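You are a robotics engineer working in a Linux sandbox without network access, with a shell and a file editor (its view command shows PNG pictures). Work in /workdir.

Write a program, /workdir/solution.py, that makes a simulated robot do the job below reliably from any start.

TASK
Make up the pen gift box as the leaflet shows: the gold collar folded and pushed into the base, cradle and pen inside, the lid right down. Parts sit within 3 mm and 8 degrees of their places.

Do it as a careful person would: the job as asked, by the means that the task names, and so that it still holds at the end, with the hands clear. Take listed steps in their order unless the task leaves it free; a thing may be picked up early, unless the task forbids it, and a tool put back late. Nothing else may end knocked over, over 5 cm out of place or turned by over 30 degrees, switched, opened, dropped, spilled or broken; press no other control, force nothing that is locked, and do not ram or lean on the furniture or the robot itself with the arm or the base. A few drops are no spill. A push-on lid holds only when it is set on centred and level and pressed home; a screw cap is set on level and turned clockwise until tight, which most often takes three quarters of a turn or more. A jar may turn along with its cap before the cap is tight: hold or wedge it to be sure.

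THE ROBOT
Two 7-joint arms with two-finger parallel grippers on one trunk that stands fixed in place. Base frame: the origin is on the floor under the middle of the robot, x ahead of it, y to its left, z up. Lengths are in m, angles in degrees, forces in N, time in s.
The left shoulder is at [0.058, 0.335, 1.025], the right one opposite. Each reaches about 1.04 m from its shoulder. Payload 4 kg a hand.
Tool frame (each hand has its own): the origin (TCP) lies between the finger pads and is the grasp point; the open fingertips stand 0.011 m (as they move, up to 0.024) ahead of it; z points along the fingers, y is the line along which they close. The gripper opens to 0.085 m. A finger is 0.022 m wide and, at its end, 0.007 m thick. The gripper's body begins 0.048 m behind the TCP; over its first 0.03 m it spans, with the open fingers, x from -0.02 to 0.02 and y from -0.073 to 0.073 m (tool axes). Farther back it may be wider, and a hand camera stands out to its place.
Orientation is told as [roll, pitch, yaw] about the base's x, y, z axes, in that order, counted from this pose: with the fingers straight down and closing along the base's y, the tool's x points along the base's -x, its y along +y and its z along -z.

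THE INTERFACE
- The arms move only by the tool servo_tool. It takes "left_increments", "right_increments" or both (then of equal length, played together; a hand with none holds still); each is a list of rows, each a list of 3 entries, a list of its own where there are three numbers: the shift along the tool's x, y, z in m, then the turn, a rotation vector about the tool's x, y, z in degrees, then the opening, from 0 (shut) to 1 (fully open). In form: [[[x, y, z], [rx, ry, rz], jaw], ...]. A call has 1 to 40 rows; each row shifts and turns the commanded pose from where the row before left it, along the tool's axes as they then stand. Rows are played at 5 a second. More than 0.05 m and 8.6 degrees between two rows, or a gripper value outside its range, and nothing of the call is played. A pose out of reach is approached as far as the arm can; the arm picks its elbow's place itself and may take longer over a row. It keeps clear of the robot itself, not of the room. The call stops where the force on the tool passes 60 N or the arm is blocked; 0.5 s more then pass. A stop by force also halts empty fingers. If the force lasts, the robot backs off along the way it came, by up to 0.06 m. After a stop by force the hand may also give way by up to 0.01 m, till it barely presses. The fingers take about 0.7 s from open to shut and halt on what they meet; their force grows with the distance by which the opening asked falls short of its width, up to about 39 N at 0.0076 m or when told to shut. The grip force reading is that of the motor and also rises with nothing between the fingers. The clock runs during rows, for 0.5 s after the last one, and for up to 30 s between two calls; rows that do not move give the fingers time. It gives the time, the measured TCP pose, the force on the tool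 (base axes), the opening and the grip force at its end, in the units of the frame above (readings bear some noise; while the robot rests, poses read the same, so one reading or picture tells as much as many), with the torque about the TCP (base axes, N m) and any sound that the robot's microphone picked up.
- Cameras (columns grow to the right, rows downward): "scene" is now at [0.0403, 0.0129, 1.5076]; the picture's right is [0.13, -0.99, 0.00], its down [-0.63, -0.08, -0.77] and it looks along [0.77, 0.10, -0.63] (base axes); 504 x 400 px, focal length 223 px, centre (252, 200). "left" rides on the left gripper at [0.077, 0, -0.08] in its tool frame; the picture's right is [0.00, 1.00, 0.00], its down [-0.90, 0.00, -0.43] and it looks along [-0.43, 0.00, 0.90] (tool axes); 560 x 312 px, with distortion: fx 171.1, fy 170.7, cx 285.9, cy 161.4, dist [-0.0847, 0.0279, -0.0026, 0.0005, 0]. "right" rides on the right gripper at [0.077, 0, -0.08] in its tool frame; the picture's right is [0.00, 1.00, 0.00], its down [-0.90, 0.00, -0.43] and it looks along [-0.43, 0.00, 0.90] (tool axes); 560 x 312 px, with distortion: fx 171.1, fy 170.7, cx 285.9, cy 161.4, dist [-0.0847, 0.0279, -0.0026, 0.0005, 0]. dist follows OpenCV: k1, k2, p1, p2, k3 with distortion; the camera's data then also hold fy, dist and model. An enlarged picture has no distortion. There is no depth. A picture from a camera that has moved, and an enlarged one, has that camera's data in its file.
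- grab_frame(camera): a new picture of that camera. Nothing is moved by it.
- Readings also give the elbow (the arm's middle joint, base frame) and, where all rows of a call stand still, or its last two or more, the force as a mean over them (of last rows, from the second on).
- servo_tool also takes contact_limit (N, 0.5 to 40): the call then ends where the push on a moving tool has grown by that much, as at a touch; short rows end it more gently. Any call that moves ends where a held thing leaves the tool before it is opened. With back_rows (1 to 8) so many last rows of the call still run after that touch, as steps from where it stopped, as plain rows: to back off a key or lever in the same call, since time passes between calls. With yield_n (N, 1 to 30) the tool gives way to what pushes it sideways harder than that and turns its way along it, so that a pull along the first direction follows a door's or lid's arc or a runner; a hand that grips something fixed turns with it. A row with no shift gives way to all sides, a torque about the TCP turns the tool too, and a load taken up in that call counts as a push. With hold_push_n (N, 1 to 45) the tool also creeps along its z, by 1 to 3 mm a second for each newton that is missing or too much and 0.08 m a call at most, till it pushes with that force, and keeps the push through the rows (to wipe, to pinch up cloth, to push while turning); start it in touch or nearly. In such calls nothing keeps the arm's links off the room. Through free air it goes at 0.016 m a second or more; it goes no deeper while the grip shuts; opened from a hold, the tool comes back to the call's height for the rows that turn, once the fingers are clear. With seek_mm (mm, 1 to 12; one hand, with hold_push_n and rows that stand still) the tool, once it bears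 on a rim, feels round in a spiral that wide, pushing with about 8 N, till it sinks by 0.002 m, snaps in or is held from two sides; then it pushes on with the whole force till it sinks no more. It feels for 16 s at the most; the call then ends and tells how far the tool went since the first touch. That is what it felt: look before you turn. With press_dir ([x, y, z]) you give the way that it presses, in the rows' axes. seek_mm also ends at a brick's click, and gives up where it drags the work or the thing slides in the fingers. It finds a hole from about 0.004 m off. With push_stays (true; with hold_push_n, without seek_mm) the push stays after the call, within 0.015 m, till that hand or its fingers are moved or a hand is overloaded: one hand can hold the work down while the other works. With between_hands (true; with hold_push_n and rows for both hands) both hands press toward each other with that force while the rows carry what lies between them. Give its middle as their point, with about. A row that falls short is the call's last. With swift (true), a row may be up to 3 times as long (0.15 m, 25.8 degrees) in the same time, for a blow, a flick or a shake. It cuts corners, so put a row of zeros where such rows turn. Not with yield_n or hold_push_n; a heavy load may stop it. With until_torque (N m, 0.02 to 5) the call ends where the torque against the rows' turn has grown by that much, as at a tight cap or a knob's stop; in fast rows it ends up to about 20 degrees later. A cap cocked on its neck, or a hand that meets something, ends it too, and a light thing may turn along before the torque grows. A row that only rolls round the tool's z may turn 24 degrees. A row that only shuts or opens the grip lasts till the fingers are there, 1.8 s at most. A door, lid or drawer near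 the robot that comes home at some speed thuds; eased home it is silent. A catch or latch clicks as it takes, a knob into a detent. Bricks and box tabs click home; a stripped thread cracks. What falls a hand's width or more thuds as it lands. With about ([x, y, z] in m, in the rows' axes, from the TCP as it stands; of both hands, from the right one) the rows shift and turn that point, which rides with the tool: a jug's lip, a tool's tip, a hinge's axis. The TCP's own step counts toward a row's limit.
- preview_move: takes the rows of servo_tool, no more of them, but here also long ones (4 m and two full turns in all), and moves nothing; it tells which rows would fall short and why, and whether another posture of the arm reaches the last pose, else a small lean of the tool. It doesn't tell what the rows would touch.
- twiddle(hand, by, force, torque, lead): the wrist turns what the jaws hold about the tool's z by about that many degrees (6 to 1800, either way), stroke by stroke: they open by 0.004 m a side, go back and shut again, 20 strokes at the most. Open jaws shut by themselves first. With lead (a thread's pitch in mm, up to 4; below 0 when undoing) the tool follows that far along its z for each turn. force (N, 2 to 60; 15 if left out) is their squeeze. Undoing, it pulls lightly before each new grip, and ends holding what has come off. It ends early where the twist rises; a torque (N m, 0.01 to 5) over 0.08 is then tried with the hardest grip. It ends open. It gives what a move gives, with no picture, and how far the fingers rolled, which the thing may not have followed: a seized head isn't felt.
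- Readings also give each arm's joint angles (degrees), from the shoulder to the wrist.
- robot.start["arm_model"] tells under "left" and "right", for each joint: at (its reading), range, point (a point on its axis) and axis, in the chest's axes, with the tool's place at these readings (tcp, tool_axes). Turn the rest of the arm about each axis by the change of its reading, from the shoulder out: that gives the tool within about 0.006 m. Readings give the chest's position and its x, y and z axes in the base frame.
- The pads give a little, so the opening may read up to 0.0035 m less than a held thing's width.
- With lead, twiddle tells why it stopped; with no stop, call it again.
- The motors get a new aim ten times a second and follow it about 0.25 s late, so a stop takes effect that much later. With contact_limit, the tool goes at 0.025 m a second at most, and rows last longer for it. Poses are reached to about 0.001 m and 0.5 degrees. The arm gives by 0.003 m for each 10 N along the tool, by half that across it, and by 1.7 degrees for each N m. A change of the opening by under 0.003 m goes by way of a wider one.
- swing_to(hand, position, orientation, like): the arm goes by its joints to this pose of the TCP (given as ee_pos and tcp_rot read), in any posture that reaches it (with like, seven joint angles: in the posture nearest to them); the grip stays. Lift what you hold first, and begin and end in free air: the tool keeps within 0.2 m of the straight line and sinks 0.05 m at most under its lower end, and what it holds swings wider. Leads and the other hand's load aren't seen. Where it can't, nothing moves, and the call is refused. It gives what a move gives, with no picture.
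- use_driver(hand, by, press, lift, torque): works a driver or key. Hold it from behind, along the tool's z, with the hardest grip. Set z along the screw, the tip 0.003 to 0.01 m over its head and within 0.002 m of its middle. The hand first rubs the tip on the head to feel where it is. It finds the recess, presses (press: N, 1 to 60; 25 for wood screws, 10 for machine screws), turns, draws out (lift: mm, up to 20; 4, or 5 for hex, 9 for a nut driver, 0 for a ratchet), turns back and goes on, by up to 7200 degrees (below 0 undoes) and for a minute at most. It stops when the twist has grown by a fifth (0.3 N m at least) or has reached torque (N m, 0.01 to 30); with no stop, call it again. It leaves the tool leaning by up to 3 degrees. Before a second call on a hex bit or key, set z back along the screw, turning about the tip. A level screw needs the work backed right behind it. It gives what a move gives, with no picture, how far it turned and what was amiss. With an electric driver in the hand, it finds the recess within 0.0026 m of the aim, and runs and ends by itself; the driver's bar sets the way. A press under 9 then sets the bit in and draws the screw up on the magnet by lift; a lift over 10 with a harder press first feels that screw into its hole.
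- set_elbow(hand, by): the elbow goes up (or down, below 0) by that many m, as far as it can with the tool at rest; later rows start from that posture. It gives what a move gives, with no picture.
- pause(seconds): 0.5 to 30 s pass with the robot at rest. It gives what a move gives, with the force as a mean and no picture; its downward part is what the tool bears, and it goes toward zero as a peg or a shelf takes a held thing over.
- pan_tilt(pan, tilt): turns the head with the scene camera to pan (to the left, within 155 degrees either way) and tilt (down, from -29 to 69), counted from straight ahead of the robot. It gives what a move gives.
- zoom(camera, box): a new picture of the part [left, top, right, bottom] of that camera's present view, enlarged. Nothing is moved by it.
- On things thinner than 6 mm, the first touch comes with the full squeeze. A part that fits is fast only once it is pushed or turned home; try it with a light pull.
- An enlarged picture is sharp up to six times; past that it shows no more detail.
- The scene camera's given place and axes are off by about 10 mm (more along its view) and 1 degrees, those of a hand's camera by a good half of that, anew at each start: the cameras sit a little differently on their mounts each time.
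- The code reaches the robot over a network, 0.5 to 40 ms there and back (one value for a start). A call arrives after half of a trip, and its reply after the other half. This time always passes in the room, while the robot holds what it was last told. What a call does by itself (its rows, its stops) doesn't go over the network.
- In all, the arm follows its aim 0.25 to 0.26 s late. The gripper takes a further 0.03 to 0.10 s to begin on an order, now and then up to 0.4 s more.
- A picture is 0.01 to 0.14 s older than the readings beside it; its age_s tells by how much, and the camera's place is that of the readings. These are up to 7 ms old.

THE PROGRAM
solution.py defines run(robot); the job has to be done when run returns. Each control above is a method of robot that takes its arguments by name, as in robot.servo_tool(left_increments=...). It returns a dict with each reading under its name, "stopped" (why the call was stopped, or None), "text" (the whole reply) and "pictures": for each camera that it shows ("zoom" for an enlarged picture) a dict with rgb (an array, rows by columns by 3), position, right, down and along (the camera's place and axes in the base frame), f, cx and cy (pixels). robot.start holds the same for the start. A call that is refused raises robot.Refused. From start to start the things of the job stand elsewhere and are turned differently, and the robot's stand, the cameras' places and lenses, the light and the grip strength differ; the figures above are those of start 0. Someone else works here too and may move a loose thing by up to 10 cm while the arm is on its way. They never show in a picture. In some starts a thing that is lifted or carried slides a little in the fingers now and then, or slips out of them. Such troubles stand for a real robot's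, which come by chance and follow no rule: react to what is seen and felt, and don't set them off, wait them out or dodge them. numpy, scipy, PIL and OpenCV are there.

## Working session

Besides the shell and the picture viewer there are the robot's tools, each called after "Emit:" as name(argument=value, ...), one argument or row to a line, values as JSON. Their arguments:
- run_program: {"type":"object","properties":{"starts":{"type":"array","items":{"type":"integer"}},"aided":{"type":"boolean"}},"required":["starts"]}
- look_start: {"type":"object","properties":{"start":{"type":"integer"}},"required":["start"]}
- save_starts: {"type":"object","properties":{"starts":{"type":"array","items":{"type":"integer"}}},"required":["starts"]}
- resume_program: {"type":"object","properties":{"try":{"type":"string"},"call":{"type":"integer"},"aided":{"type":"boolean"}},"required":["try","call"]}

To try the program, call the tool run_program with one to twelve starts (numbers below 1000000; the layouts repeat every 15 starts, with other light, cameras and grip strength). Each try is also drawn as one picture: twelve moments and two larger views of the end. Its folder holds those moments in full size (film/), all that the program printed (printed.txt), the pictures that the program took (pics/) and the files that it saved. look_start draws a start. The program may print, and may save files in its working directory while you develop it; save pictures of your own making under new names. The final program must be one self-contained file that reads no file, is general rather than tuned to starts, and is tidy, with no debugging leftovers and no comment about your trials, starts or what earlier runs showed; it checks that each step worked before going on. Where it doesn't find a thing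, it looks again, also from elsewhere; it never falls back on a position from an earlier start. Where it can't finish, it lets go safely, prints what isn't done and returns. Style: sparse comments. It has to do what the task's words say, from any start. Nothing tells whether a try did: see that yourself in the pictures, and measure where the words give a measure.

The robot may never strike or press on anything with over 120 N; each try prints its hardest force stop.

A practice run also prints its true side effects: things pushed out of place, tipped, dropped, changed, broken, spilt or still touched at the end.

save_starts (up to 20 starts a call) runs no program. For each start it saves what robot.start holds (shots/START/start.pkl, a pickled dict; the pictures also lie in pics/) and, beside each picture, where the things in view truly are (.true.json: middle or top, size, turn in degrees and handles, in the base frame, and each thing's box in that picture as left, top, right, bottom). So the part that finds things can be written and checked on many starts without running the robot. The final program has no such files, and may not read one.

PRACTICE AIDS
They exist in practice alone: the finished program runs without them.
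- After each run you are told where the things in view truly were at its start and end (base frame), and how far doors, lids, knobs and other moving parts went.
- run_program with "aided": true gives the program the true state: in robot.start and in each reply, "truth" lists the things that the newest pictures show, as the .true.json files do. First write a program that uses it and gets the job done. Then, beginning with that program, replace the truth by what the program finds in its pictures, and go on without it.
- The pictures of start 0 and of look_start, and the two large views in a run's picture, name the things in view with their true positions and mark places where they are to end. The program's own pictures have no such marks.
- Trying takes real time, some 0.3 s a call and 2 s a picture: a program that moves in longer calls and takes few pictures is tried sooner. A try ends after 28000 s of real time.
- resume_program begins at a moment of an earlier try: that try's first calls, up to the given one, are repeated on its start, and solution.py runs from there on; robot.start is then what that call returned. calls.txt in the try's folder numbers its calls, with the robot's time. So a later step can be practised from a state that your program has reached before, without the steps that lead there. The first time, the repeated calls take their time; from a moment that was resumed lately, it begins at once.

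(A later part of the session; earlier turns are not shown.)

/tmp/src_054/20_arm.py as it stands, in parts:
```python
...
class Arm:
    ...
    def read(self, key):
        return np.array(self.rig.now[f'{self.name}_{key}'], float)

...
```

Emit:
run_program(
  starts=[75,76,77,78,79,80,81,82,83,84,85,86],
  aided=true,
)

```text
start 75: the program ran to its end; ended at 516 s after 404 calls; force stops 0; side effects: none; picture: runs/056_start75/film.png
truly, at the start (base frame, m): pen box base middle [0.802, 0.118, 0.752], turned 177.0 degrees; gold card collar middle [0.627, 0.102, 0.753], turned -102.0 degrees; velvet pen cradle middle [0.744, 0.383, 0.751], turned 143.0 degrees; lacquer pen middle [0.565, -0.086, 0.746], turned 129.0 degrees; pen box lid middle [0.849, -0.25, 0.75], turned 36.0 degrees; pen rest middle [0.65, -0.2, 0.745], turned -90.0 degrees; gold card collar right wall middle [0.605, 0.006, 0.753], turned to -0.0 degrees (shut 90.0, open 0.0); gold card collar left wall middle [0.648, 0.199, 0.753], turned to -0.0 degrees (shut 90.0, open 0.0); gold card collar front wall middle [0.586, 0.111, 0.753], turned to -0.0 degrees (shut 90.0, open 0.0); gold card collar back wall middle [0.668, 0.093, 0.753], turned to -0.0 degrees (shut 90.0, open 0.0)
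truly, at the end (base frame, m): pen box base middle [0.706, -0.015, 0.752], turned 90.0 degrees; gold card collar middle [0.706, -0.014, 0.744], turned -90.0 degrees; velvet pen cradle middle [0.707, -0.014, 0.755], turned 90.0 degrees; lacquer pen middle [0.707, -0.013, 0.767], turned 90.0 degrees; pen box lid middle [0.706, -0.015, 0.774], turned 90.0 degrees; pen rest middle [0.65, -0.2, 0.745], turned -90.0 degrees
truly, parts that move: gold card collar right wall turns from 90 (shut) to 0 (open) degrees: -0 at the start, -4.2 to 99.9 on the way, 87.6 at the end; gold card collar left wall turns from 90 (shut) to 0 (open) degrees: -0 at the start, -3.9 to 91.8 on the way, 90.8 at the end; gold card collar front wall turns from 90 (shut) to 0 (open) degrees: -0 at the start, -0 to 90 on the way, 89.4 at the end; gold card collar back wall turns from 90 (shut) to 0 (open) degrees: -0 at the start, -1 to 89.2 on the way, 88.5 at the end
The gift box is made up.

start 76: the program ran to its end; ended at 477 s after 369 calls; force stops 0; side effects: none; picture: runs/056_start76/film.png
truly, at the start (base frame, m): pen box base middle [0.817, 0.106, 0.752], turned 122.0 degrees; gold card collar middle [0.658, 0.16, 0.753], turned -80.0 degrees; velvet pen cradle middle [0.771, 0.315, 0.751], turned -175.0 degrees; lacquer pen middle [0.764, -0.237, 0.746], turned -12.0 degrees; pen box lid middle [0.715, -0.032, 0.75], turned 177.0 degrees; pen rest middle [0.65, -0.2, 0.745], turned -90.0 degrees; gold card collar front wall middle [0.617, 0.153, 0.753], turned to -0.0 degrees (shut 90.0, open 0.0); gold card collar left wall middle [0.641, 0.258, 0.753], turned to -0.0 degrees (shut 90.0, open 0.0); gold card collar right wall middle [0.675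, 0.063, 0.753], turned to -0.0 degrees (shut 90.0, open 0.0); gold card collar back wall middle [0.699, 0.168, 0.753], turned to -0.0 degrees (shut 90.0, open 0.0)
truly, at the end (base frame, m): pen box base middle [0.574, -0.09, 0.752], turned 90.0 degrees; gold card collar middle [0.574, -0.091, 0.744], turned -90.0 degrees; velvet pen cradle middle [0.574, -0.09, 0.755], turned 90.0 degrees; lacquer pen middle [0.574, -0.089, 0.767], turned 90.0 degrees; pen box lid middle [0.574, -0.09, 0.774], turned 90.0 degrees; gold card collar right wall middle [0.575, -0.173, 0.76], turned to 91.3 degrees (shut 90.0, open 0.0); pen rest middle [0.65, -0.2, 0.745], turned -90.0 degrees
truly, parts that move: gold card collar front wall turns from 90 (shut) to 0 (open) degrees: -0 at the start, -0 to 89.5 on the way, 89.1 at the end; gold card collar left wall turns from 90 (shut) to 0 (open) degrees: -0 at the start, -3.5 to 96.1 on the way, 87.5 at the end; gold card collar right wall turns from 90 (shut) to 0 (open) degrees: -0 at the start, -4.7 to 91.4 on the way, 91.3 at the end; gold card collar back wall turns from 90 (shut) to 0 (open) degrees: -0 at the start, -0.9 to 89.2 on the way, 88.8 at the end
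The gift box is made up.

start 77: the program ran to its end; ended at 548 s after 432 calls; force stops 0; side effects: none; picture: runs/056_start77/film.png
truly, at the start (base frame, m): pen box base middle [0.856, 0.149, 0.752], turned 171.0 degrees; gold card collar middle [0.664, 0.11, 0.753], turned -88.0 degrees; velvet pen cradle middle [0.762, 0.315, 0.751], turned -126.0 degrees; lacquer pen middle [0.657, -0.12, 0.746], turned -118.0 degrees; pen box lid middle [0.848, -0.008, 0.75], turned 45.0 degrees; gold card collar left wall middle [0.661, 0.209, 0.753], turned to -0.0 degrees (shut 90.0, open 0.0); gold card collar right wall middle [0.668, 0.012, 0.753], turned to -0.0 degrees (shut 90.0, open 0.0); gold card collar front wall middle [0.623, 0.109, 0.753], turned to -0.0 degrees (shut 90.0, open 0.0); pen rest middle [0.7, -0.15, 0.745], turned -90.0 degrees; gold card collar back wall middle [0.706, 0.112, 0.753], turned to -0.0 degrees (shut 90.0, open 0.0)
truly, at the end (base frame, m): pen box base middle [0.603, 0.016, 0.752], turned 90.0 degrees; gold card collar middle [0.603, 0.015, 0.744], turned -90.0 degrees; velvet pen cradle middle [0.604, 0.015, 0.755], turned 90.0 degrees; lacquer pen middle [0.604, 0.016, 0.767], turned -90.0 degrees; pen box lid middle [0.603, 0.016, 0.774], turned 90.0 degrees
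truly, parts that move: gold card collar left wall turns from 90 (shut) to 0 (open) degrees: -0 at the start, -3.8 to 96 on the way, 88.2 at the end; gold card collar right wall turns from 90 (shut) to 0 (open) degrees: -0 at the start, -4.7 to 90.2 on the way, 90 at the end; gold card collar front wall turns from 90 (shut) to 0 (open) degrees: -0 at the start, -4.8 to 90.4 on the way, 89 at the end; gold card collar back wall turns from 90 (shut) to 0 (open) degrees: -0 at the start, -7.1 to 89.1 on the way, 89 at the end
The gift box is made up.

start 78: the program ran to its end; ended at 663 s after 500 calls; force stops 0; side effects: none; picture: runs/056_start78/film.png
truly, at the start (base frame, m): pen box base middle [0.832, 0.013, 0.752], turned 120.0 degrees; gold card collar middle [0.684, -0.04, 0.753], turned -106.0 degrees; velvet pen cradle middle [0.768, 0.298, 0.751], turned 122.0 degrees; lacquer pen middle [0.568, -0.2, 0.751], turned -85.0 degrees; pen box lid middle [0.787, -0.297, 0.75], turned 130.0 degrees; pen rest middle [0.568, -0.2, 0.745], turned -85.0 degrees; gold card collar right wall middle [0.656, -0.134, 0.753], turned to -0.0 degrees (shut 90.0, open 0.0); gold card collar front wall middle [0.644, -0.028, 0.753], turned to -0.0 degrees (shut 90.0, open 0.0); gold card collar back wall middle [0.724, -0.051, 0.753], turned to -0.0 degrees (shut 90.0, open 0.0); gold card collar left wall middle [0.711, 0.055, 0.753], turned to -0.0 degrees (shut 90.0, open 0.0)
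truly, at the end (base frame, m): pen box base middle [0.571, 0.007, 0.752], turned 74.0 degrees; gold card collar middle [0.571, 0.007, 0.744], turned -106.0 degrees; velvet pen cradle middle [0.573, 0.008, 0.756], turned 74.0 degrees; lacquer pen middle [0.573, 0.007, 0.767], turned 74.0 degrees; pen box lid middle [0.574, 0.006, 0.774], turned -106.0 degrees; pen rest middle [0.571, -0.199, 0.745], turned -85.0 degrees
truly, parts that move: gold card collar right wall turns from 90 (shut) to 0 (open) degrees: -0 at the start, -3.9 to 96.8 on the way, 89.6 at the end; gold card collar front wall turns from 90 (shut) to 0 (open) degrees: -0 at the start, -0 to 89.1 on the way, 84.9 at the end; gold card collar back wall turns from 90 (shut) to 0 (open) degrees: -0 at the start, -0.4 to 90.8 on the way, 90.7 at the end; gold card collar left wall turns from 90 (shut) to 0 (open) degrees: -0 at the start, -4.3 to 89 on the way, 88.7 at the end
lid: the lid is not centred
lid: the lid is not centred
lid: the lid is not centred
lid: the lid is not centred
lid: the lid is not centred
lid: the lid is not centred
lid: the lid is not centred
lid: the lid is not centred
Not done: lid

start 79: the program ran to its end; ended at 479 s after 393 calls; force stops 0; side effects: none; picture: runs/056_start79/film.png
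truly, at the start (base frame, m): pen box base middle [0.816, 0.15, 0.752], turned -13.0 degrees; gold card collar middle [0.65, 0.148, 0.753], turned -86.0 degrees; velvet pen cradle middle [0.737, 0.35, 0.751], turned -135.0 degrees; lacquer pen middle [0.628, -0.245, 0.746], turned -38.0 degrees; pen box lid middle [0.781, -0.044, 0.75], turned 50.0 degrees; gold card collar left wall middle [0.642, 0.246, 0.753], turned to -0.0 degrees (shut 90.0, open 0.0); gold card collar front wall middle [0.608, 0.144, 0.753], turned to -0.0 degrees (shut 90.0, open 0.0); gold card collar back wall middle [0.691, 0.151, 0.753], turned to -0.0 degrees (shut 90.0, open 0.0); pen rest middle [0.63, -0.132, 0.745], turned -104.0 degrees; gold card collar right wall middle [0.657, 0.049, 0.753], turned to -0.0 degrees (shut 90.0, open 0.0)
truly, at the end (base frame, m): pen box base middle [0.573, -0.04, 0.752], turned -105.0 degrees; gold card collar middle [0.574, -0.04, 0.744], turned -105.0 degrees; velvet pen cradle middle [0.574, -0.04, 0.755], turned 74.0 degrees; lacquer pen middle [0.574, -0.04, 0.767], turned 74.0 degrees; pen box lid middle [0.573, -0.04, 0.774], turned 75.0 degrees
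truly, parts that move: gold card collar left wall turns from 90 (shut) to 0 (open) degrees: -0 at the start, -5.6 to 96.3 on the way, 88.3 at the end; gold card collar front wall turns from 90 (shut) to 0 (open) degrees: -0 at the start, -1.1 to 88.9 on the way, 88.4 at the end; gold card collar back wall turns from 90 (shut) to 0 (open) degrees: -0 at the start, -0.7 to 89.7 on the way, 89.6 at the end; gold card collar right wall turns from 90 (shut) to 0 (open) degrees: -0 at the start, -4.8 to 90.2 on the way, 89.9 at the end
The gift box is made up.

start 80: the program ran to its end; ended at 829 s after 636 calls; force stops 0; side effects: none; picture: runs/056_start80/film.png
truly, at the start (base frame, m): pen box base middle [0.812, 0.073, 0.752], turned -173.0 degrees; gold card collar middle [0.641, 0.072, 0.753], turned -89.0 degrees; velvet pen cradle middle [0.723, 0.323, 0.751], turned -127.0 degrees; lacquer pen middle [0.542, -0.189, 0.746], turned 88.0 degrees; pen box lid middle [0.835, -0.244, 0.75], turned 94.0 degrees; gold card collar front wall middle [0.599, 0.072, 0.753], turned to -0.0 degrees (shut 90.0, open 0.0); gold card collar left wall middle [0.64, 0.171, 0.753], turned to -0.0 degrees (shut 90.0, open 0.0); pen rest middle [0.618, -0.127, 0.745], turned -78.0 degrees; gold card collar right wall middle [0.642, -0.026, 0.753], turned to -0.0 degrees (shut 90.0, open 0.0); gold card collar back wall middle [0.683, 0.073, 0.753], turned to -0.0 degrees (shut 90.0, open 0.0)
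truly, at the end (base frame, m): pen box base middle [0.591, 0.182, 0.752], turned 75.0 degrees; gold card collar middle [0.591, 0.181, 0.744], turned -105.0 degrees; velvet pen cradle middle [0.59, 0.181, 0.755], turned 75.0 degrees; lacquer pen middle [0.59, 0.181, 0.767], turned 75.0 degrees; pen box lid middle [0.591, 0.181, 0.774], turned 75.0 degrees; gold card collar left wall middle [0.611, 0.261, 0.76], turned to 89.1 degrees (shut 90.0, open 0.0); gold card collar front wall middle [0.566, 0.188, 0.76], turned to 88.8 degrees (shut 90.0, open 0.0); gold card collar back wall middle [0.615, 0.175, 0.76], turned to 89.2 degrees (shut 90.0, open 0.0)
truly, parts that move: gold card collar front wall turns from 90 (shut) to 0 (open) degrees: -0 at the start, -0 to 91.9 on the way, 88.8 at the end; gold card collar left wall turns from 90 (shut) to 0 (open) degrees: -0 at the start, -4.2 to 90.1 on the way, 89.1 at the end; gold card collar right wall turns from 90 (shut) to 0 (open) degrees: -0 at the start, -3.8 to 96.6 on the way, 89.3 at the end; gold card collar back wall turns from 90 (shut) to 0 (open) degrees: -0 at the start, -1.1 to 91.5 on the way, 89.2 at the end
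lid: stopped in row 3 (right hand): the held thing left the tool; the commanded pose is now the measured one
lid: the lid is not right down
lid: something lies where the closed was to go
The gift box is made up.

start 81: the program ran to its end; ended at 543 s after 434 calls; force stops 0; side effects: none; picture: runs/056_start81/film.png
truly, at the start (base frame, m): pen box base middle [0.826, 0.268, 0.752], turned -91.0 degrees; gold card collar middle [0.607, 0.186, 0.753], turned -80.0 degrees; velvet pen cradle middle [0.702, 0.377, 0.751], turned -85.0 degrees; lacquer pen middle [0.584, -0.06, 0.746], turned -105.0 degrees; pen box lid middle [0.726, 0.076, 0.75], turned -84.0 degrees; gold card collar left wall middle [0.59, 0.284, 0.753], turned to -0.0 degrees (shut 90.0, open 0.0); gold card collar front wall middle [0.565, 0.179, 0.753], turned to -0.0 degrees (shut 90.0, open 0.0); gold card collar back wall middle [0.648, 0.194, 0.753], turned to -0.0 degrees (shut 90.0, open 0.0); pen rest middle [0.65, -0.1, 0.745], turned -90.0 degrees; gold card collar right wall middle [0.623, 0.089, 0.753], turned to -0.0 degrees (shut 90.0, open 0.0)
truly, at the end (base frame, m): pen box base middle [0.581, -0.239, 0.752], turned -90.0 degrees; gold card collar middle [0.581, -0.24, 0.744], turned -90.0 degrees; velvet pen cradle middle [0.582, -0.239, 0.755], turned -90.0 degrees; lacquer pen middle [0.582, -0.24, 0.767], turned -90.0 degrees; pen box lid middle [0.581, -0.238, 0.774], turned -90.0 degrees; gold card collar right wall middle [0.582, -0.321, 0.76], turned to 91.7 degrees (shut 90.0, open 0.0); gold card collar front wall middle [0.555, -0.24, 0.76], turned to 88.1 degrees (shut 90.0, open 0.0); gold card collar back wall middle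 [0.607, -0.24, 0.76], turned to 89.8 degrees (shut 90.0, open 0.0); gold card collar left wall middle [0.581, -0.157, 0.76], turned to 87.0 degrees (shut 90.0, open 0.0); wooden block middle [0.607, 0.186, 0.746], turned -80.0 degrees
truly, parts that move: gold card collar left wall turns from 90 (shut) to 0 (open) degrees: -0 at the start, -3.7 to 100.1 on the way, 87 at the end; gold card collar front wall turns from 90 (shut) to 0 (open) degrees: -0 at the start, -0 to 90 on the way, 88.1 at the end; gold card collar back wall turns from 90 (shut) to 0 (open) degrees: -0 at the start, -0 to 90.2 on the way, 89.8 at the end; gold card collar right wall turns from 90 (shut) to 0 (open) degrees: -0 at the start, -4.6 to 91.9 on the way, 91.7 at the end
lid: the lid has slipped out
The gift box is made up.

start 82: the program ran to its end; ended at 842 s after 679 calls; force stops 0; side effects: none; picture: runs/056_start82/film.png
truly, at the start (base frame, m): pen box base middle [0.783, 0.039, 0.752], turned -86.0 degrees; gold card collar middle [0.637, -0.064, 0.753], turned -80.0 degrees; velvet pen cradle middle [0.756, 0.229, 0.751], turned -119.0 degrees; lacquer pen middle [0.594, -0.321, 0.749], turned -17.0 degrees; pen box lid middle [0.843, -0.19, 0.75], turned -99.0 degrees; pen rest middle [0.634, -0.32, 0.745], turned -82.0 degrees; gold card collar right wall middle [0.655, -0.161, 0.753], turned to -0.0 degrees (shut 90.0, open 0.0); gold card collar front wall middle [0.596, -0.071, 0.753], turned to -0.0 degrees (shut 90.0, open 0.0); gold card collar left wall middle [0.62, 0.033, 0.753], turned to -0.0 degrees (shut 90.0, open 0.0); gold card collar back wall middle [0.679, -0.056, 0.753], turned to -0.0 degrees (shut 90.0, open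 0.0)
truly, at the end (base frame, m): pen box base middle [0.596, 0.103, 0.752], turned -91.0 degrees; gold card collar middle [0.597, 0.104, 0.744], turned -91.0 degrees; velvet pen cradle middle [0.596, 0.105, 0.755], turned 89.0 degrees; lacquer pen middle [0.596, 0.103, 0.767], turned 89.0 degrees; pen box lid middle [0.597, 0.107, 0.774], turned -91.0 degrees; pen rest middle [0.634, -0.32, 0.745], turned -82.0 degrees; gold card collar left wall middle [0.599, 0.186, 0.76], turned to 90.6 degrees (shut 90.0, open 0.0)
truly, parts that move: gold card collar right wall turns from 90 (shut) to 0 (open) degrees: -0 at the start, -4.5 to 89.6 on the way, 85.6 at the end; gold card collar front wall turns from 90 (shut) to 0 (open) degrees: -0 at the start, -0 to 92 on the way, 89.3 at the end; gold card collar left wall turns from 90 (shut) to 0 (open) degrees: -0 at the start, -3.6 to 96.2 on the way, 90.6 at the end; gold card collar back wall turns from 90 (shut) to 0 (open) degrees: -0 at the start, -0 to 91.6 on the way, 88.7 at the end
lid: the lid is not right down
lid: something lies where the closed was to go
lid: the lid is not centred
lid: the lid is not centred
lid: the lid is not centred
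lid: the lid is not centred
lid: the lid is not centred
lid: the lid is not centred
Not done: lid

start 83: the program ran to its end; ended at 519 s after 401 calls; force stops 0; side effects: none; picture: runs/056_start83/film.png
truly, at the start (base frame, m): pen box base middle [0.752, -0.098, 0.752], turned -95.0 degrees; gold card collar middle [0.636, -0.107, 0.753], turned -99.0 degrees; velvet pen cradle middle [0.67, 0.209, 0.751], turned -86.0 degrees; lacquer pen middle [0.71, -0.32, 0.746], turned 76.0 degrees; pen box lid middle [0.821, -0.39, 0.75], turned 94.0 degrees; gold card collar left wall middle [0.651, -0.009, 0.753], turned to -0.0 degrees (shut 90.0, open 0.0); pen rest middle [0.65, -0.3, 0.745], turned -90.0 degrees; gold card collar front wall middle [0.595, -0.101, 0.753], turned to -0.0 degrees (shut 90.0, open 0.0); gold card collar right wall middle [0.621, -0.205, 0.753], turned to -0.0 degrees (shut 90.0, open 0.0); gold card collar back wall middle [0.677, -0.113, 0.753], turned to -0.0 degrees (shut 90.0, open 0.0)
truly, at the end (base frame, m): pen box base middle [0.581, 0.107, 0.752], turned -89.0 degrees; gold card collar middle [0.581, 0.108, 0.744], turned -89.0 degrees; velvet pen cradle middle [0.582, 0.107, 0.755], turned -89.0 degrees; lacquer pen middle [0.582, 0.107, 0.767], turned 91.0 degrees; pen box lid middle [0.581, 0.107, 0.774], turned -89.0 degrees; pen rest middle [0.65, -0.3, 0.745], turned -90.0 degrees; gold card collar left wall middle [0.58, 0.19, 0.76], turned to 89.8 degrees (shut 90.0, open 0.0)
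truly, parts that move: gold card collar left wall turns from 90 (shut) to 0 (open) degrees: -0 at the start, -3.8 to 100 on the way, 89.8 at the end; gold card collar front wall turns from 90 (shut) to 0 (open) degrees: -0 at the start, -0 to 90 on the way, 89.4 at the end; gold card collar right wall turns from 90 (shut) to 0 (open) degrees: -0 at the start, -4.6 to 88.4 on the way, 88.3 at the end; gold card collar back wall turns from 90 (shut) to 0 (open) degrees: -0 at the start, -0.7 to 88.8 on the way, 88.6 at the end
lid: stopped in row 10 (right hand): the held thing left the tool; the commanded pose is now the measured one
The gift box is made up.

start 84: the program ran to its end; ended at 472 s after 354 calls; force stops 0; side effects: none; picture: runs/056_start84/film.png
truly, at the start (base frame, m): pen box base middle [0.82, -0.001, 0.752], turned 59.0 degrees; gold card collar middle [0.665, 0.096, 0.753], turned -103.0 degrees; velvet pen cradle middle [0.786, 0.313, 0.751], turned 30.0 degrees; lacquer pen middle [0.609, -0.125, 0.75], turned -170.0 degrees; pen box lid middle [0.781, -0.239, 0.75], turned 72.0 degrees; gold card collar front wall middle [0.624, 0.106, 0.753], turned to -0.0 degrees (shut 90.0, open 0.0); gold card collar left wall middle [0.688, 0.192, 0.753], turned to -0.0 degrees (shut 90.0, open 0.0); pen rest middle [0.635, -0.108, 0.745], turned -91.0 degrees; gold card collar back wall middle [0.706, 0.086, 0.753], turned to -0.0 degrees (shut 90.0, open 0.0); gold card collar right wall middle [0.642, 0.0, 0.753], turned to -0.0 degrees (shut 90.0, open 0.0)
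truly, at the end (base frame, m): pen box base middle [0.584, 0.233, 0.752], turned 75.0 degrees; gold card collar middle [0.584, 0.233, 0.744], turned -105.0 degrees; velvet pen cradle middle [0.584, 0.233, 0.755], turned -105.0 degrees; lacquer pen middle [0.584, 0.232, 0.767], turned 75.0 degrees; pen box lid middle [0.584, 0.232, 0.774], turned 75.0 degrees; gold card collar left wall middle [0.605, 0.312, 0.76], turned to 89.7 degrees (shut 90.0, open 0.0); gold card collar front wall middle [0.559, 0.24, 0.76], turned to 89.6 degrees (shut 90.0, open 0.0); gold card collar back wall middle [0.608, 0.226, 0.76], turned to 88.3 degrees (shut 90.0, open 0.0); gold card collar right wall middle [0.562, 0.153, 0.76], turned to 88.5 degrees (shut 90.0, open 0.0)
truly, parts that move: gold card collar front wall turns from 90 (shut) to 0 (open) degrees: -0 at the start, -0 to 89.7 on the way, 89.6 at the end; gold card collar left wall turns from 90 (shut) to 0 (open) degrees: -0 at the start, -4.8 to 89.8 on the way, 89.7 at the end; gold card collar back wall turns from 90 (shut) to 0 (open) degrees: -0 at the start, -0.6 to 88.6 on the way, 88.3 at the end; gold card collar right wall turns from 90 (shut) to 0 (open) degrees: -0 at the start, -4.6 to 99.7 on the way, 88.5 at the end
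The gift box is made up.

start 85: the program ran to its end; ended at 456 s after 347 calls; force stops 0; side effects: none; picture: runs/056_start85/film.png
truly, at the start (base frame, m): pen box base middle [0.839, 0.035, 0.752], turned 93.0 degrees; gold card collar middle [0.667, 0.004, 0.753], turned -80.0 degrees; velvet pen cradle middle [0.628, 0.212, 0.751], turned 38.0 degrees; lacquer pen middle [0.608, -0.293, 0.746], turned -47.0 degrees; pen box lid middle [0.788, -0.258, 0.75], turned 150.0 degrees; gold card collar left wall middle [0.65, 0.101, 0.753], turned to -0.0 degrees (shut 90.0, open 0.0); pen rest middle [0.65, -0.2, 0.745], turned -90.0 degrees; gold card collar front wall middle [0.626, -0.004, 0.753], turned to -0.0 degrees (shut 90.0, open 0.0); gold card collar right wall middle [0.685, -0.093, 0.753], turned to -0.0 degrees (shut 90.0, open 0.0); gold card collar back wall middle [0.708, 0.011, 0.753], turned to -0.0 degrees (shut 90.0, open 0.0)
truly, at the end (base frame, m): pen box base middle [0.564, -0.138, 0.752], turned 90.0 degrees; gold card collar middle [0.564, -0.138, 0.744], turned -90.0 degrees; velvet pen cradle middle [0.564, -0.139, 0.755], turned -90.0 degrees; lacquer pen middle [0.564, -0.139, 0.767], turned 90.0 degrees; pen box lid middle [0.565, -0.141, 0.774], turned -90.0 degrees; gold card collar right wall middle [0.565, -0.22, 0.76], turned to 90.6 degrees (shut 90.0, open 0.0); pen rest middle [0.65, -0.2, 0.745], turned -90.0 degrees; gold card collar front wall middle [0.539, -0.139, 0.76], turned to 89.3 degrees (shut 90.0, open 0.0)
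truly, parts that move: gold card collar left wall turns from 90 (shut) to 0 (open) degrees: -0 at the start, -3.7 to 97.4 on the way, 85.6 at the end; gold card collar front wall turns from 90 (shut) to 0 (open) degrees: -0 at the start, -0 to 89.6 on the way, 89.3 at the end; gold card collar right wall turns from 90 (shut) to 0 (open) degrees: -0 at the start, -4.3 to 90.8 on the way, 90.6 at the end; gold card collar back wall turns from 90 (shut) to 0 (open) degrees: -0 at the start, -0 to 89.3 on the way, 88.7 at the end
The gift box is made up.

start 86: the program ran to its end; ended at 477 s after 368 calls; force stops 0; side effects: none; picture: runs/056_start86/film.png
truly, at the start (base frame, m): pen box base middle [0.81, 0.165, 0.752], turned 12.0 degrees; gold card collar middle [0.626, 0.116, 0.753], turned -110.0 degrees; velvet pen cradle middle [0.741, 0.269, 0.751], turned -179.0 degrees; lacquer pen middle [0.623, -0.018, 0.746], turned 10.0 degrees; pen box lid middle [0.759, -0.014, 0.75], turned 76.0 degrees; pen rest middle [0.65, -0.15, 0.745], turned -90.0 degrees; gold card collar right wall middle [0.593, 0.023, 0.753], turned to -0.0 degrees (shut 90.0, open 0.0); gold card collar front wall middle [0.587, 0.13, 0.753], turned to -0.0 degrees (shut 90.0, open 0.0); gold card collar back wall middle [0.665, 0.102, 0.753], turned to -0.0 degrees (shut 90.0, open 0.0); gold card collar left wall middle [0.659, 0.209, 0.753], turned to -0.0 degrees (shut 90.0, open 0.0)
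truly, at the end (base frame, m): pen box base middle [0.591, -0.242, 0.752], turned -75.0 degrees; gold card collar middle [0.591, -0.241, 0.744], turned -75.0 degrees; velvet pen cradle middle [0.591, -0.241, 0.755], turned 105.0 degrees; lacquer pen middle [0.591, -0.241, 0.767], turned 105.0 degrees; pen box lid middle [0.591, -0.242, 0.774], turned 105.0 degrees; gold card collar right wall middle [0.612, -0.321, 0.76], turned to 87.7 degrees (shut 90.0, open 0.0); gold card collar front wall middle [0.566, -0.248, 0.76], turned to 90.0 degrees (shut 90.0, open 0.0); gold card collar back wall middle [0.616, -0.235, 0.76], turned to 88.0 degrees (shut 90.0, open 0.0); gold card collar left wall middle [0.57, -0.162, 0.76], turned to 90.6 degrees (shut 90.0, open 0.0)
truly, parts that move: gold card collar right wall turns from 90 (shut) to 0 (open) degrees: -0 at the start, -3.5 to 100.2 on the way, 87.7 at the end; gold card collar front wall turns from 90 (shut) to 0 (open) degrees: -0 at the start, -0 to 90.1 on the way, 90 at the end; gold card collar back wall turns from 90 (shut) to 0 (open) degrees: -0 at the start, -2.4 to 88.5 on the way, 88 at the end; gold card collar left wall turns from 90 (shut) to 0 (open) degrees: -0 at the start, -4.3 to 91.2 on the way, 90.6 at the end
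The gift box is made up.
```

```bash
cd /workdir && cat > dev/lidlog.py <<'E'
import sys, glob, re
for d in sorted(d for p in sys.argv[1:] for d in glob.glob(f'/workdir/runs/{p}*')):
    L = open(d+'/log.txt').read(); L = L[L.index('===== lid'):].split('\n'); out = []; on = False
    for l in L:
        if 'poised lid' in l: on = True; out.append('\n   POISED ' + l.split('poised lid')[1].split('yaw')[0].strip()); continue
        if 'FAULT' in l: out.append(l.split('FAULT')[1])
        if ' ease ' in l and on:
            v = [float(x) for x in re.findall(r'-?\d+\.\d*', l[l.index('ease'):])]
            if v[8] > 2: out.append('%.1f:%.0fN' % (v[2], v[8]))
        if 'LANDED' in l: out.append('\n   LANDED' + re.sub(' +', ' ', l.split('LANDED')[1]))
        if 'lid push' in l: on = False; out.append('PUSH %.1f' % (float(l.split()[4])*1e3))
        if 'lid press' in l: out.append('PRESS %.1f' % (float(l.split()[4])*1e3))
        if 'SLIDE' in l: out.append('slide')
        if 'SETBACK' in l: out.append('SETBACK(%s)' % l.split('SETBACK')[1].split(' at ')[0][-22:])
        if len(out) > 45: break
    print(d.split('/')[-1], ' '.join(out))
E
python3 dev/lidlog.py 056 | cut -c1-330
```

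```text
056_start75 
   POISED [-0. -0. 46.]  ('lid', 0, 2, 0) 4.3:4N 3.8:8N 
   LANDED [ 0.94 1.09 10.78] [-1.5 -0.7 7.1] [-16.63 -23.14 62.34] [-0. -1. 0.] 4.1:4N 4.0:4N PUSH -0.1 PRESS -0.9
056_start76 
   POISED [-2.  1. 46.]  ('lid', 0, -2, 0) 4.9:4N 4.8:6N 4.6:9N 
   LANDED [ 0.26 -0.47 11.57] [ 0. -0.3 8.7] [17.7 31.17 60.76] [0. 1. 0.] 5.1:4N 4.9:7N 
   LANDED [ 0.96 -0.57 11.87] [-0.4 -0.7 6.9] [18.6 30.02 61.06] [0. 1. 0.] 4.0:3N PUSH -0.3 PRESS -2.0
056_start77 
   POISED [-0. -1. 46.]  ('lid', 0, 3, 0) 4.5:3N 4.6:7N 4.4:9N 
   LANDED [ 0.61 1.09 11.31] [-1.2 -1.8 8.6] [ 17.07 -22.81 60.66] [ 0. -1. 0.] 4.7:3N 4.5:4N 4.3:8N 
   LANDED [ 1.31 0.59 11.31] [-0.6 -0.2 6.6] [ -3.66 -24.27 60.66] [-0. -1. 0.] 4.9:2N 4.7:4N 4.3:6N 4.0:9N 
   LANDED [ 0.71 0.39 10.91] [-0.7 -0.6 7.6] [ 3.61 -32.03 60.26] [ 0. -1. 0.] 3.5:3N PUSH 0.1 PRESS -1.5
056_start78 
   POISED [ 1.   0.3 47. ]  ('lid', 0, -3, 0) 0.8:2N 0.7:3N 0.3:5N 7.3:5N 7.0:8N 6.5:10N 6.0:11N 5.8:16N 5.7:17N 5.8:21N 5.7:23N PUSH 5.7 PRESS -1.4 SETBACK(the lid is not centred) PRESS -1.1 SETBACK(the lid is not centred) PRESS -1.3 SETBACK(the lid is not centred) PRESS -1.4 SETBACK(the lid is not centred) PRESS -1.3 SETBACK(t
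056_start79 
   POISED [ 1.   0.3 47. ]  ('lid', 2.5, 0, 0) 3.7:5N 3.5:9N 
   LANDED [ 0.39 0.38 10.38] [-2. -0.3 8.3] [-42.84 15.48 59.85] [-0. 1. 0.] 4.5:2N 4.4:6N 4.3:10N 
   LANDED [ 0.96 0.22 10.58] [-0.9 -1.1 8.6] [-42.16 13.91 60.05] [-0. 0. 0.] 4.0:4N 3.8:6N 3.7:9N 
   LANDED [ 0.56 0.22 10.68] [-0.5 0.4 9.8] [-31.18 14.22 60.15] [-0. 0. 0.] 3.9:3N 3.8:7N 
   LANDED [ 0.16 0.02 10.68] [-1.7 -0.5 7. ] [-39.45 19.78 60.15] [-0. 1. 0.] 4.2:3N 4.0:7N 3.9:10N 
   LANDED [ 0.62 0.36 10.88] [-0.2 0.1 9. ] [-23.68 -3.87 60.35] [-0. -0. 0.] 11.5:3N 11.4:7N 11.3:10N 11.2:13N 11.0:16N 11.0:14N 10.8:16N 10.7:18N 10.8:16N 10.9:18N 10.8:22N 10.5:24N PUSH 10.5 PRESS -0.4
056_start80 SETBACK(s now the measured one) 
   POISED [-0.3  1.  43. ]  ('lid', -2.5, 0, 0) 8.1:3N 7.9:4N 7.5:9N 
   LANDED [ 0.48 -0.27 14.49] [0.3 0.2 8.2] [ 13.72 -16.52 65.23] [ 0. -1. 0.] 8.6:4N 8.4:7N 
   LANDED [ 0.85 -0.43 15.29] [-1.4 0.8 5.9] [ 5.23 13.84 66.03] [0. 0. 0.] 8.5:5N 8.3:8N 
   LANDED [ 0.55 -0.23 15.29] [-1. 0.2 8.2] [ 1.28 9.49 66.03] [0. 0. 0.] 8.6:3N 8.5:8N 
   LANDED [-0.15 -0.03 15.49] [-1.9 -0.3 7.9] [-12.91 -0.05 66.23] [-0. -0. 0.] 8.4:2N 8.3:6N 8.2:9N 
   LANDED [ 0.45 -0.23 15.19] [-0.9 0.2 8.8] [-7.64 8.8 65.93] [-0. 0. 0.] 15.6:2N 15.5:6N 15.4:9N 15.3:14N 15.2:16N 15.0:20N 15.0:20N 15.0:21N 15.0:23N PUSH 15.0 PRESS 5.6 SETBACK( lid is not right down) SETBACK(e the closed was to go) PRESS -1.7
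056_start81 SETBACK(he lid has slipped out) 
   POISED [ 1.  0. 47.]  ('lid', 0, 0, 1.5) 5.0:4N 5.0:5N 5.0:7N 
   LANDED [ 0.97 -0.37 11.75] [-1.8 -0.1 7.7] [24.53 0.15 62.43] [0. 0. 0.] 5.0:4N 5.0:6N 4.8:10N 
   LANDED [ 0.77 -0.37 11.85] [1. 0.9 8.9] [26.41 -1.88 62.53] [ 0. -0. 0.] 5.0:2N 5.0:6N 5.0:7N 4.8:9N 
   LANDED [ 0.57 -0.67 11.65] [-0.4 1.7 8.5] [25.9 4.09 62.33] [0. 0. 0.] 5.0:3N 4.8:5N 5.0:8N 
   LANDED [ 0.47 -0.47 11.95] [-1.9 0.2 6.9] [17.97 3.51 62.63] [0. 0. 0.] 5.0:3N 5.0:4N 5.0:7N 4.8:8N 
   LANDED [ 0.57 -0.47 11.85] [-0.2 1.6 7.1] [23.24 3.36 62.53] [0. 0. 0.] 11.9:2N 11.8:6N 11.8:6N 11.6:8N 11.6:10N 11.6:10N 11.6:10N 11.6:11N 11.4:13N 11.4:15N 11.3:18N 11.3:20N 11.2:22N 11.2:22N PUSH 11.3 PRESS -0.5
056_start82 
   POISED [ 0. -1. 46.]  ('lid', 2, 2, 0) 5.3:3N 5.3:7N 5.2:12N 
   LANDED [ 1.02 -0.53 12.02] [-2.3 2. 10.1] [ 0.35 1.5 61.39] [0. 0. 0.] 5.3:3N 5.2:4N 5.1:8N 
   LANDED [ 0.32 -0.13 12.12] [-1. 0.9 7.9] [-3.85 -1.36 61.49] [-0. -0. 0.] 4.7:5N 4.8:7N 4.8:9N 
   LANDED [ 0.92 0.17 11.72] [-0.9 1. 9.1] [ -0.1 -27.97 61.09] [-0. -1. 0.] 5.1:5N 5.0:9N 
   LANDED [ 1.02 -0.22 12.02] [-1.1 0.2 9.1] [ 0.38 -4.89 61.39] [ 0. -0. 0.] 5.2:5N 5.1:8N 
   LANDED [ 0.52 -0.62 12.12] [ 0. -1. 9.] [-0.06 -4.44 61.49] [-0. -0. 0.] 12.3:4N 12.2:7N 12.1:10N 11.9:13N 12.0:14N 11.9:16N 11.9:15N 11.9:15N 11.9:17N 11.9:15N 11.8:20N 11.7:24N PUSH 11.7 PRESS 9.1 SETBACK( lid is not right down) SETBACK(e the closed was to go) PRESS -1.0 SETBACK(the lid is not centred) PRESS -0.8 SETBACK(th
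056_start83 slide SETBACK(s now the measured one) 
   POISED [ 0.  0. 47.]  ('lid', 0, 1.3, 0.8) 4.4:2N 4.1:5N 4.1:8N 4.0:9N 
   LANDED [ 0.88 0.8 11.02] [-1. -0.1 9.2] [ 16.64 -18.43 60.46] [ 0. -1. 0.] 3.4:2N PUSH -0.9 PRESS -0.7
056_start84 slide 
   POISED [-0. -0. 47.]  ('lid', 0, -1.6, 0) 4.0:4N 3.7:5N PUSH 0.4 PRESS -0.2
056_start85 
   POISED [ 1. -0. 47.]  ('lid', -3.5, 0, 0) 0.4:4N 7.4:4N 6.7:6N 5.6:6N PUSH 0.5 PRESS -1.5
056_start86 
   POISED [-0.  0. 46.]  ('lid', 0, 1.6, 0) 4.7:2N 3.9:4N 3.6:6N 3.4:10N 
   LANDED [ 0.27 0.27 10.43] [ 0.4 0.2 11.4] [-12.03 -25.64 60.99] [-0. -1. 0.] 3.1:4N PUSH -0.3 PRESS -1.2
```

```bash
cd /workdir && grep -h "SLIDE" runs/04[4-9]*/log.txt runs/05[3-6]*/log.txt | awk '{print $NF}' | sort | uniq -c | sort -rn | head -30; grep "SLIDE.*ease_down" runs/04[4-9]*/log.txt runs/05[3-6]*/log.txt | cut -c1-220; awk '/===== lid/{p=1} p' runs/056_start80/log.txt | grep -v " ease \| rest " | cut -c1-190 | sed 's/  */ /g' | head -60
```

```text
     11 prepare>shift>put_down>travel
     10 collar_step>fold_collar>present>drop
      9 _run_code>collar_step>fold_collar>travel
      5 _run_code>recover>put_tray_back>carry_tray
      4 shift_tray>put_back>lower>move
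      4 _run_module_as_main>_run_code>lower
      3 take_blank>take_blank>rise>move
      2 take_blank>shift_tray>put_back>lower
      2 set_tray>set_tray>carry_tray>carry_tray
      2 insert_lid>hover>hover>travel
      2 _run_module_as_main>_run_code>travel
      1 take_blank>shift_tray>put_back>travel
      1 present>see_collar>picture>rest
      1 prepare>shift>put_down>lower
      1 pack>pack>insert_cradle>lower
      1 pack>insert_cradle>hover>travel
      1 lid_step>insert_lid>hover>travel
      1 lid_step>insert_lid>ease_down>move
      1 insert_cradle>hover>hover>travel
      1 fold_collar>present>present>move
      1 fetch>shift>put_down>travel
      1 fetch>shift>put_down>lower
      1 _run_code>collar_step>set_tray>carry_tray
runs/055_start72/log.txt:[360 491s] SLIDE pen box lid [-1.7 -0.7 16.2] -> [-0.4  0.5 12.9] tilt 0 z 0.774 w 0.0582 lid_step>insert_lid>ease_down>move
[279 382s] ===== lid
[280 382s] stands 0.9359 [0.52 0.44 0. ] -0.0862 green 0.6263453
[283 389s] #51 lid right [ 833.5 -244. 740.8] tilt [0. 0.] m [0.98] err [-1.5 -0. 0.8] yaw -1.0
[286 391s] #52 lid right [ 834.3 -243.9 740.8] tilt [-0. 0.] m [0.96 0.99] err [-0.7 0.1 0.8] yaw -0.9
[286 391s] grip lid 6.609 gap 0.085 tilt 42.0 at [-7.88 3.35 25.33] lid
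[286 391s] spot lid [727. -15. 740.81] 90.0 score 0.0212
[286 391s] spot lid [727. -15. 740.81] 90.0 score 0.0212
[289 394s] #53 lid right [ 833.6 -243.9 740.8] tilt [-0. 0.] m [0.96] err [-1.4 0.1 0.8] yaw -1.0
[292 396s] #54 lid right [ 834.6 -243.6 740.8] tilt [-0. 0.] m [0.94 1. ] err [-0.4 0.4 0.8] yaw -0.9
[292 396s] grip lid 6.6183 gap 0.085 tilt 42.0 at [-7.88 3.35 25.33] lid
[292 396s] take lid roll 0.0
[297 404s] grasp right lid width 0.063 force 35.3 [0.2 1.2 5.7] [0.73 1. 5.72]
[298 406s] STOP stopped in row 3 (right hand): the held thing left the tool; the commanded pose is now the measured one shift>take>take>move
[298 406s] SETBACK stopped in row 3 (right hand): the held thing left the tool; the commanded pose is now the measured one at work:1778 > lid_step:1937 > lid_step:1720 > fetch:1311 > shift:1
[302 412s] ===== lid
[304 414s] #55 lid scene [ 817.4 -245.4 740.8] tilt [0. 0.] m [0.83] err [-12.6 -1.4 0.8] yaw -0.5
[304 414s] stands 0.9351 [0.49 0.53 0. ] -0.0065 green 0.62024564
[307 420s] #57 lid right [ 818.6 -242.1 740.8] tilt [ 0. -0.] m [0.81] err [-11.4 1.9 0.8] yaw -0.6
[310 422s] #58 lid right [ 829. -244.4 740.8] tilt [-0.2 0.4] m [0.98 0.89] err [-0.9 -0.4 0.8] yaw -0.6
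[313 425s] #59 lid right [ 828.9 -244.1 740.8] tilt [ 0. -0.] m [0.84] err [-1.1 -0.1 0.8] yaw -0.6
[316 428s] #60 lid right [ 829.2 -243.9 740.7] tilt [ 0. -0.] m [0.84 0.91] err [-0.8 0.1 0.7] yaw -0.6
[316 428s] grip lid 4.4244 gap 0.0784 tilt 35.0 at [-7.18 1.53 25.71] lid
[316 428s] spot lid [727. -15. 740.81] 90.0 score 0.0212
[316 428s] spot lid [727. -15. 740.81] 90.0 score 0.0212
[319 431s] #61 lid right [ 828.9 -244.1 740.8] tilt [ 0. -0.] m [0.84] err [-1.1 -0.1 0.8] yaw -0.7
[322 433s] #62 lid right [ 829.2 -244. 740.7] tilt [-0. 0.] m [0.86 0.89] err [-0.8 -0. 0.7] yaw -0.6
[322 433s] grip lid 4.4245 gap 0.0784 tilt 35.0 at [-7.18 1.53 25.71] lid
[322 433s] take lid roll -0.0
[327 441s] grasp right lid width 0.0597 force 31.5 [ 0.5 -1. 2.3] [ 0.33 -0.81 0.03]
[330 443s] #63 lid held right [ 829.2 -245.8 800.9] tilt [-0.9 0.1] m [1.] err [0.2 0.4 0.9] yaw -0.4 t0
[333 447s] #64 lid held right [727.6 -16. 801.2] tilt [ 0.8 -0. ] m [0.99] err [-0.4 0.8 0.2] yaw -0.2 t1
[344 465s] #65 lid left [728.4 -15.8 740.8] tilt [-0. -0.] m [1.] err [ 0.4 -0.8 0.8] yaw -0.8
[347 468s] #66 lid left [728.6 -15.6 740.7] tilt [-0. -0.] m [1. 0.99] err [ 0.6 -0.6 0.7] yaw -0.8
[347 468s] grip lid 2.2281 gap 0.072 tilt 25.0 at [ 5.41 -0. 25.69] None
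[347 468s] take lid roll -0.0
[351 475s] grasp left lid width 0.0579 force 25.9 [-0.1 0.8 0.5] [0.42 0.88 0.86]
[354 477s] #67 lid held left [729.3 -16.2 800.1] tilt [0.1 0.3] m [1.] err [ 1.4 -0.2 0.1] yaw -0.4 t0
[357 481s] stands 0.9504 [-0.07 -0.02 0. ] 0.1035 green 0.8616392
[358 481s] #68 lid held left [589.9 287.3 800.3] tilt [-0.1 0.2] m [0.99 0.98] err [1. 0.3 0.3] yaw -0.2 t0
[361 483s] stands 0.9506 [-0.31 -0.03 -0. ] 0.127 green 0.8603674
[362 483s] #69 lid held left [590.7 287.2 789.8] tilt [-0.1 0.1] m [0.88 0.99] err [ 0.7 0.2 -0.2] yaw -0.2 t0
[367 488s] poised lid [-0.3 1. 43. ] yaw -1 tilt 1
[367 488s] FAULT ('lid', -2.5, 0, 0)
[372 492s] LANDED [ 0.48 -0.27 14.49] [0.3 0.2 8.2] [ 13.72 -16.52 65.23] [ 0. -1. 0.]
[377 496s] LANDED [ 0.85 -0.43 15.29] [-1.4 0.8 5.9] [ 5.23 13.84 66.03] [0. 0. 0.]
[383 501s] LANDED [ 0.55 -0.23 15.29] [-1. 0.2 8.2] [ 1.28 9.49 66.03] [0. 0. 0.]
[388 506s] LANDED [-0.15 -0.03 15.49] [-1.9 -0.3 7.9] [-12.91 -0.05 66.23] [-0. -0. 0.]
[394 511s] LANDED [ 0.45 -0.23 15.19] [-0.9 0.2 8.8] [-7.64 8.8 65.93] [-0. 0. 0.]
[405 519s] lid push 0.015 [ 0.2 0.2 23.4] [-0.21 -0.09 -0.04]
[406 521s] MOVED pen box lid [0.592, 0.289, 0.786] 75.0 -> [0.587, 0.292, 0.781] 74.0 tilt 11 hand 0.02 lid_step>insert_lid>let_go>move
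[415 533s] lid press 0.0056 [-3.2 0.6 13.3] [-0.3 0.02 -0.08]
[416 534s] STOP stopped in row 3 (left hand): the held thing left the tool; the commanded pose is now the measured one lid_step>lid_step>rise>move
[420 537s] #70 closed left [594.5 289.6 745.8] tilt [2.8 6.5] [-0.1 0.1 0.3] m [0.97] err [-3.6 3.6 5.7] yaw -2.9
[423 541s] #71 closed left [593.7 290. 745.9] tilt [2.9 6. ] [-0.1 0.2 0.3] m [0.97 1. ] err [-4.3 3.9 5.8] yaw -2.8
[428 549s] aim 0.5571 [ 0.29 0.25 0.09 -0.02 0.06 0.04]
[428 549s] SETBACK the lid is not right down at work:1778 > lid_step:1937 > lid_step:1731
[428 549s] ===== lid
[429 549s] stands 0.6984 [ 0.87 -0.77 0.14] -0.4799 green 0.5714272
[429 549s] spot closed [ 709. -105. 740.81] 105.0 score 0.0191
[432 557s] #74 closed right [593.1 289.3 746.3] tilt [2.9 5.6] [-0.1 -0.1 -0.1] m [0.97] err [-4.8 3.3 6.2] yaw -2.7
```

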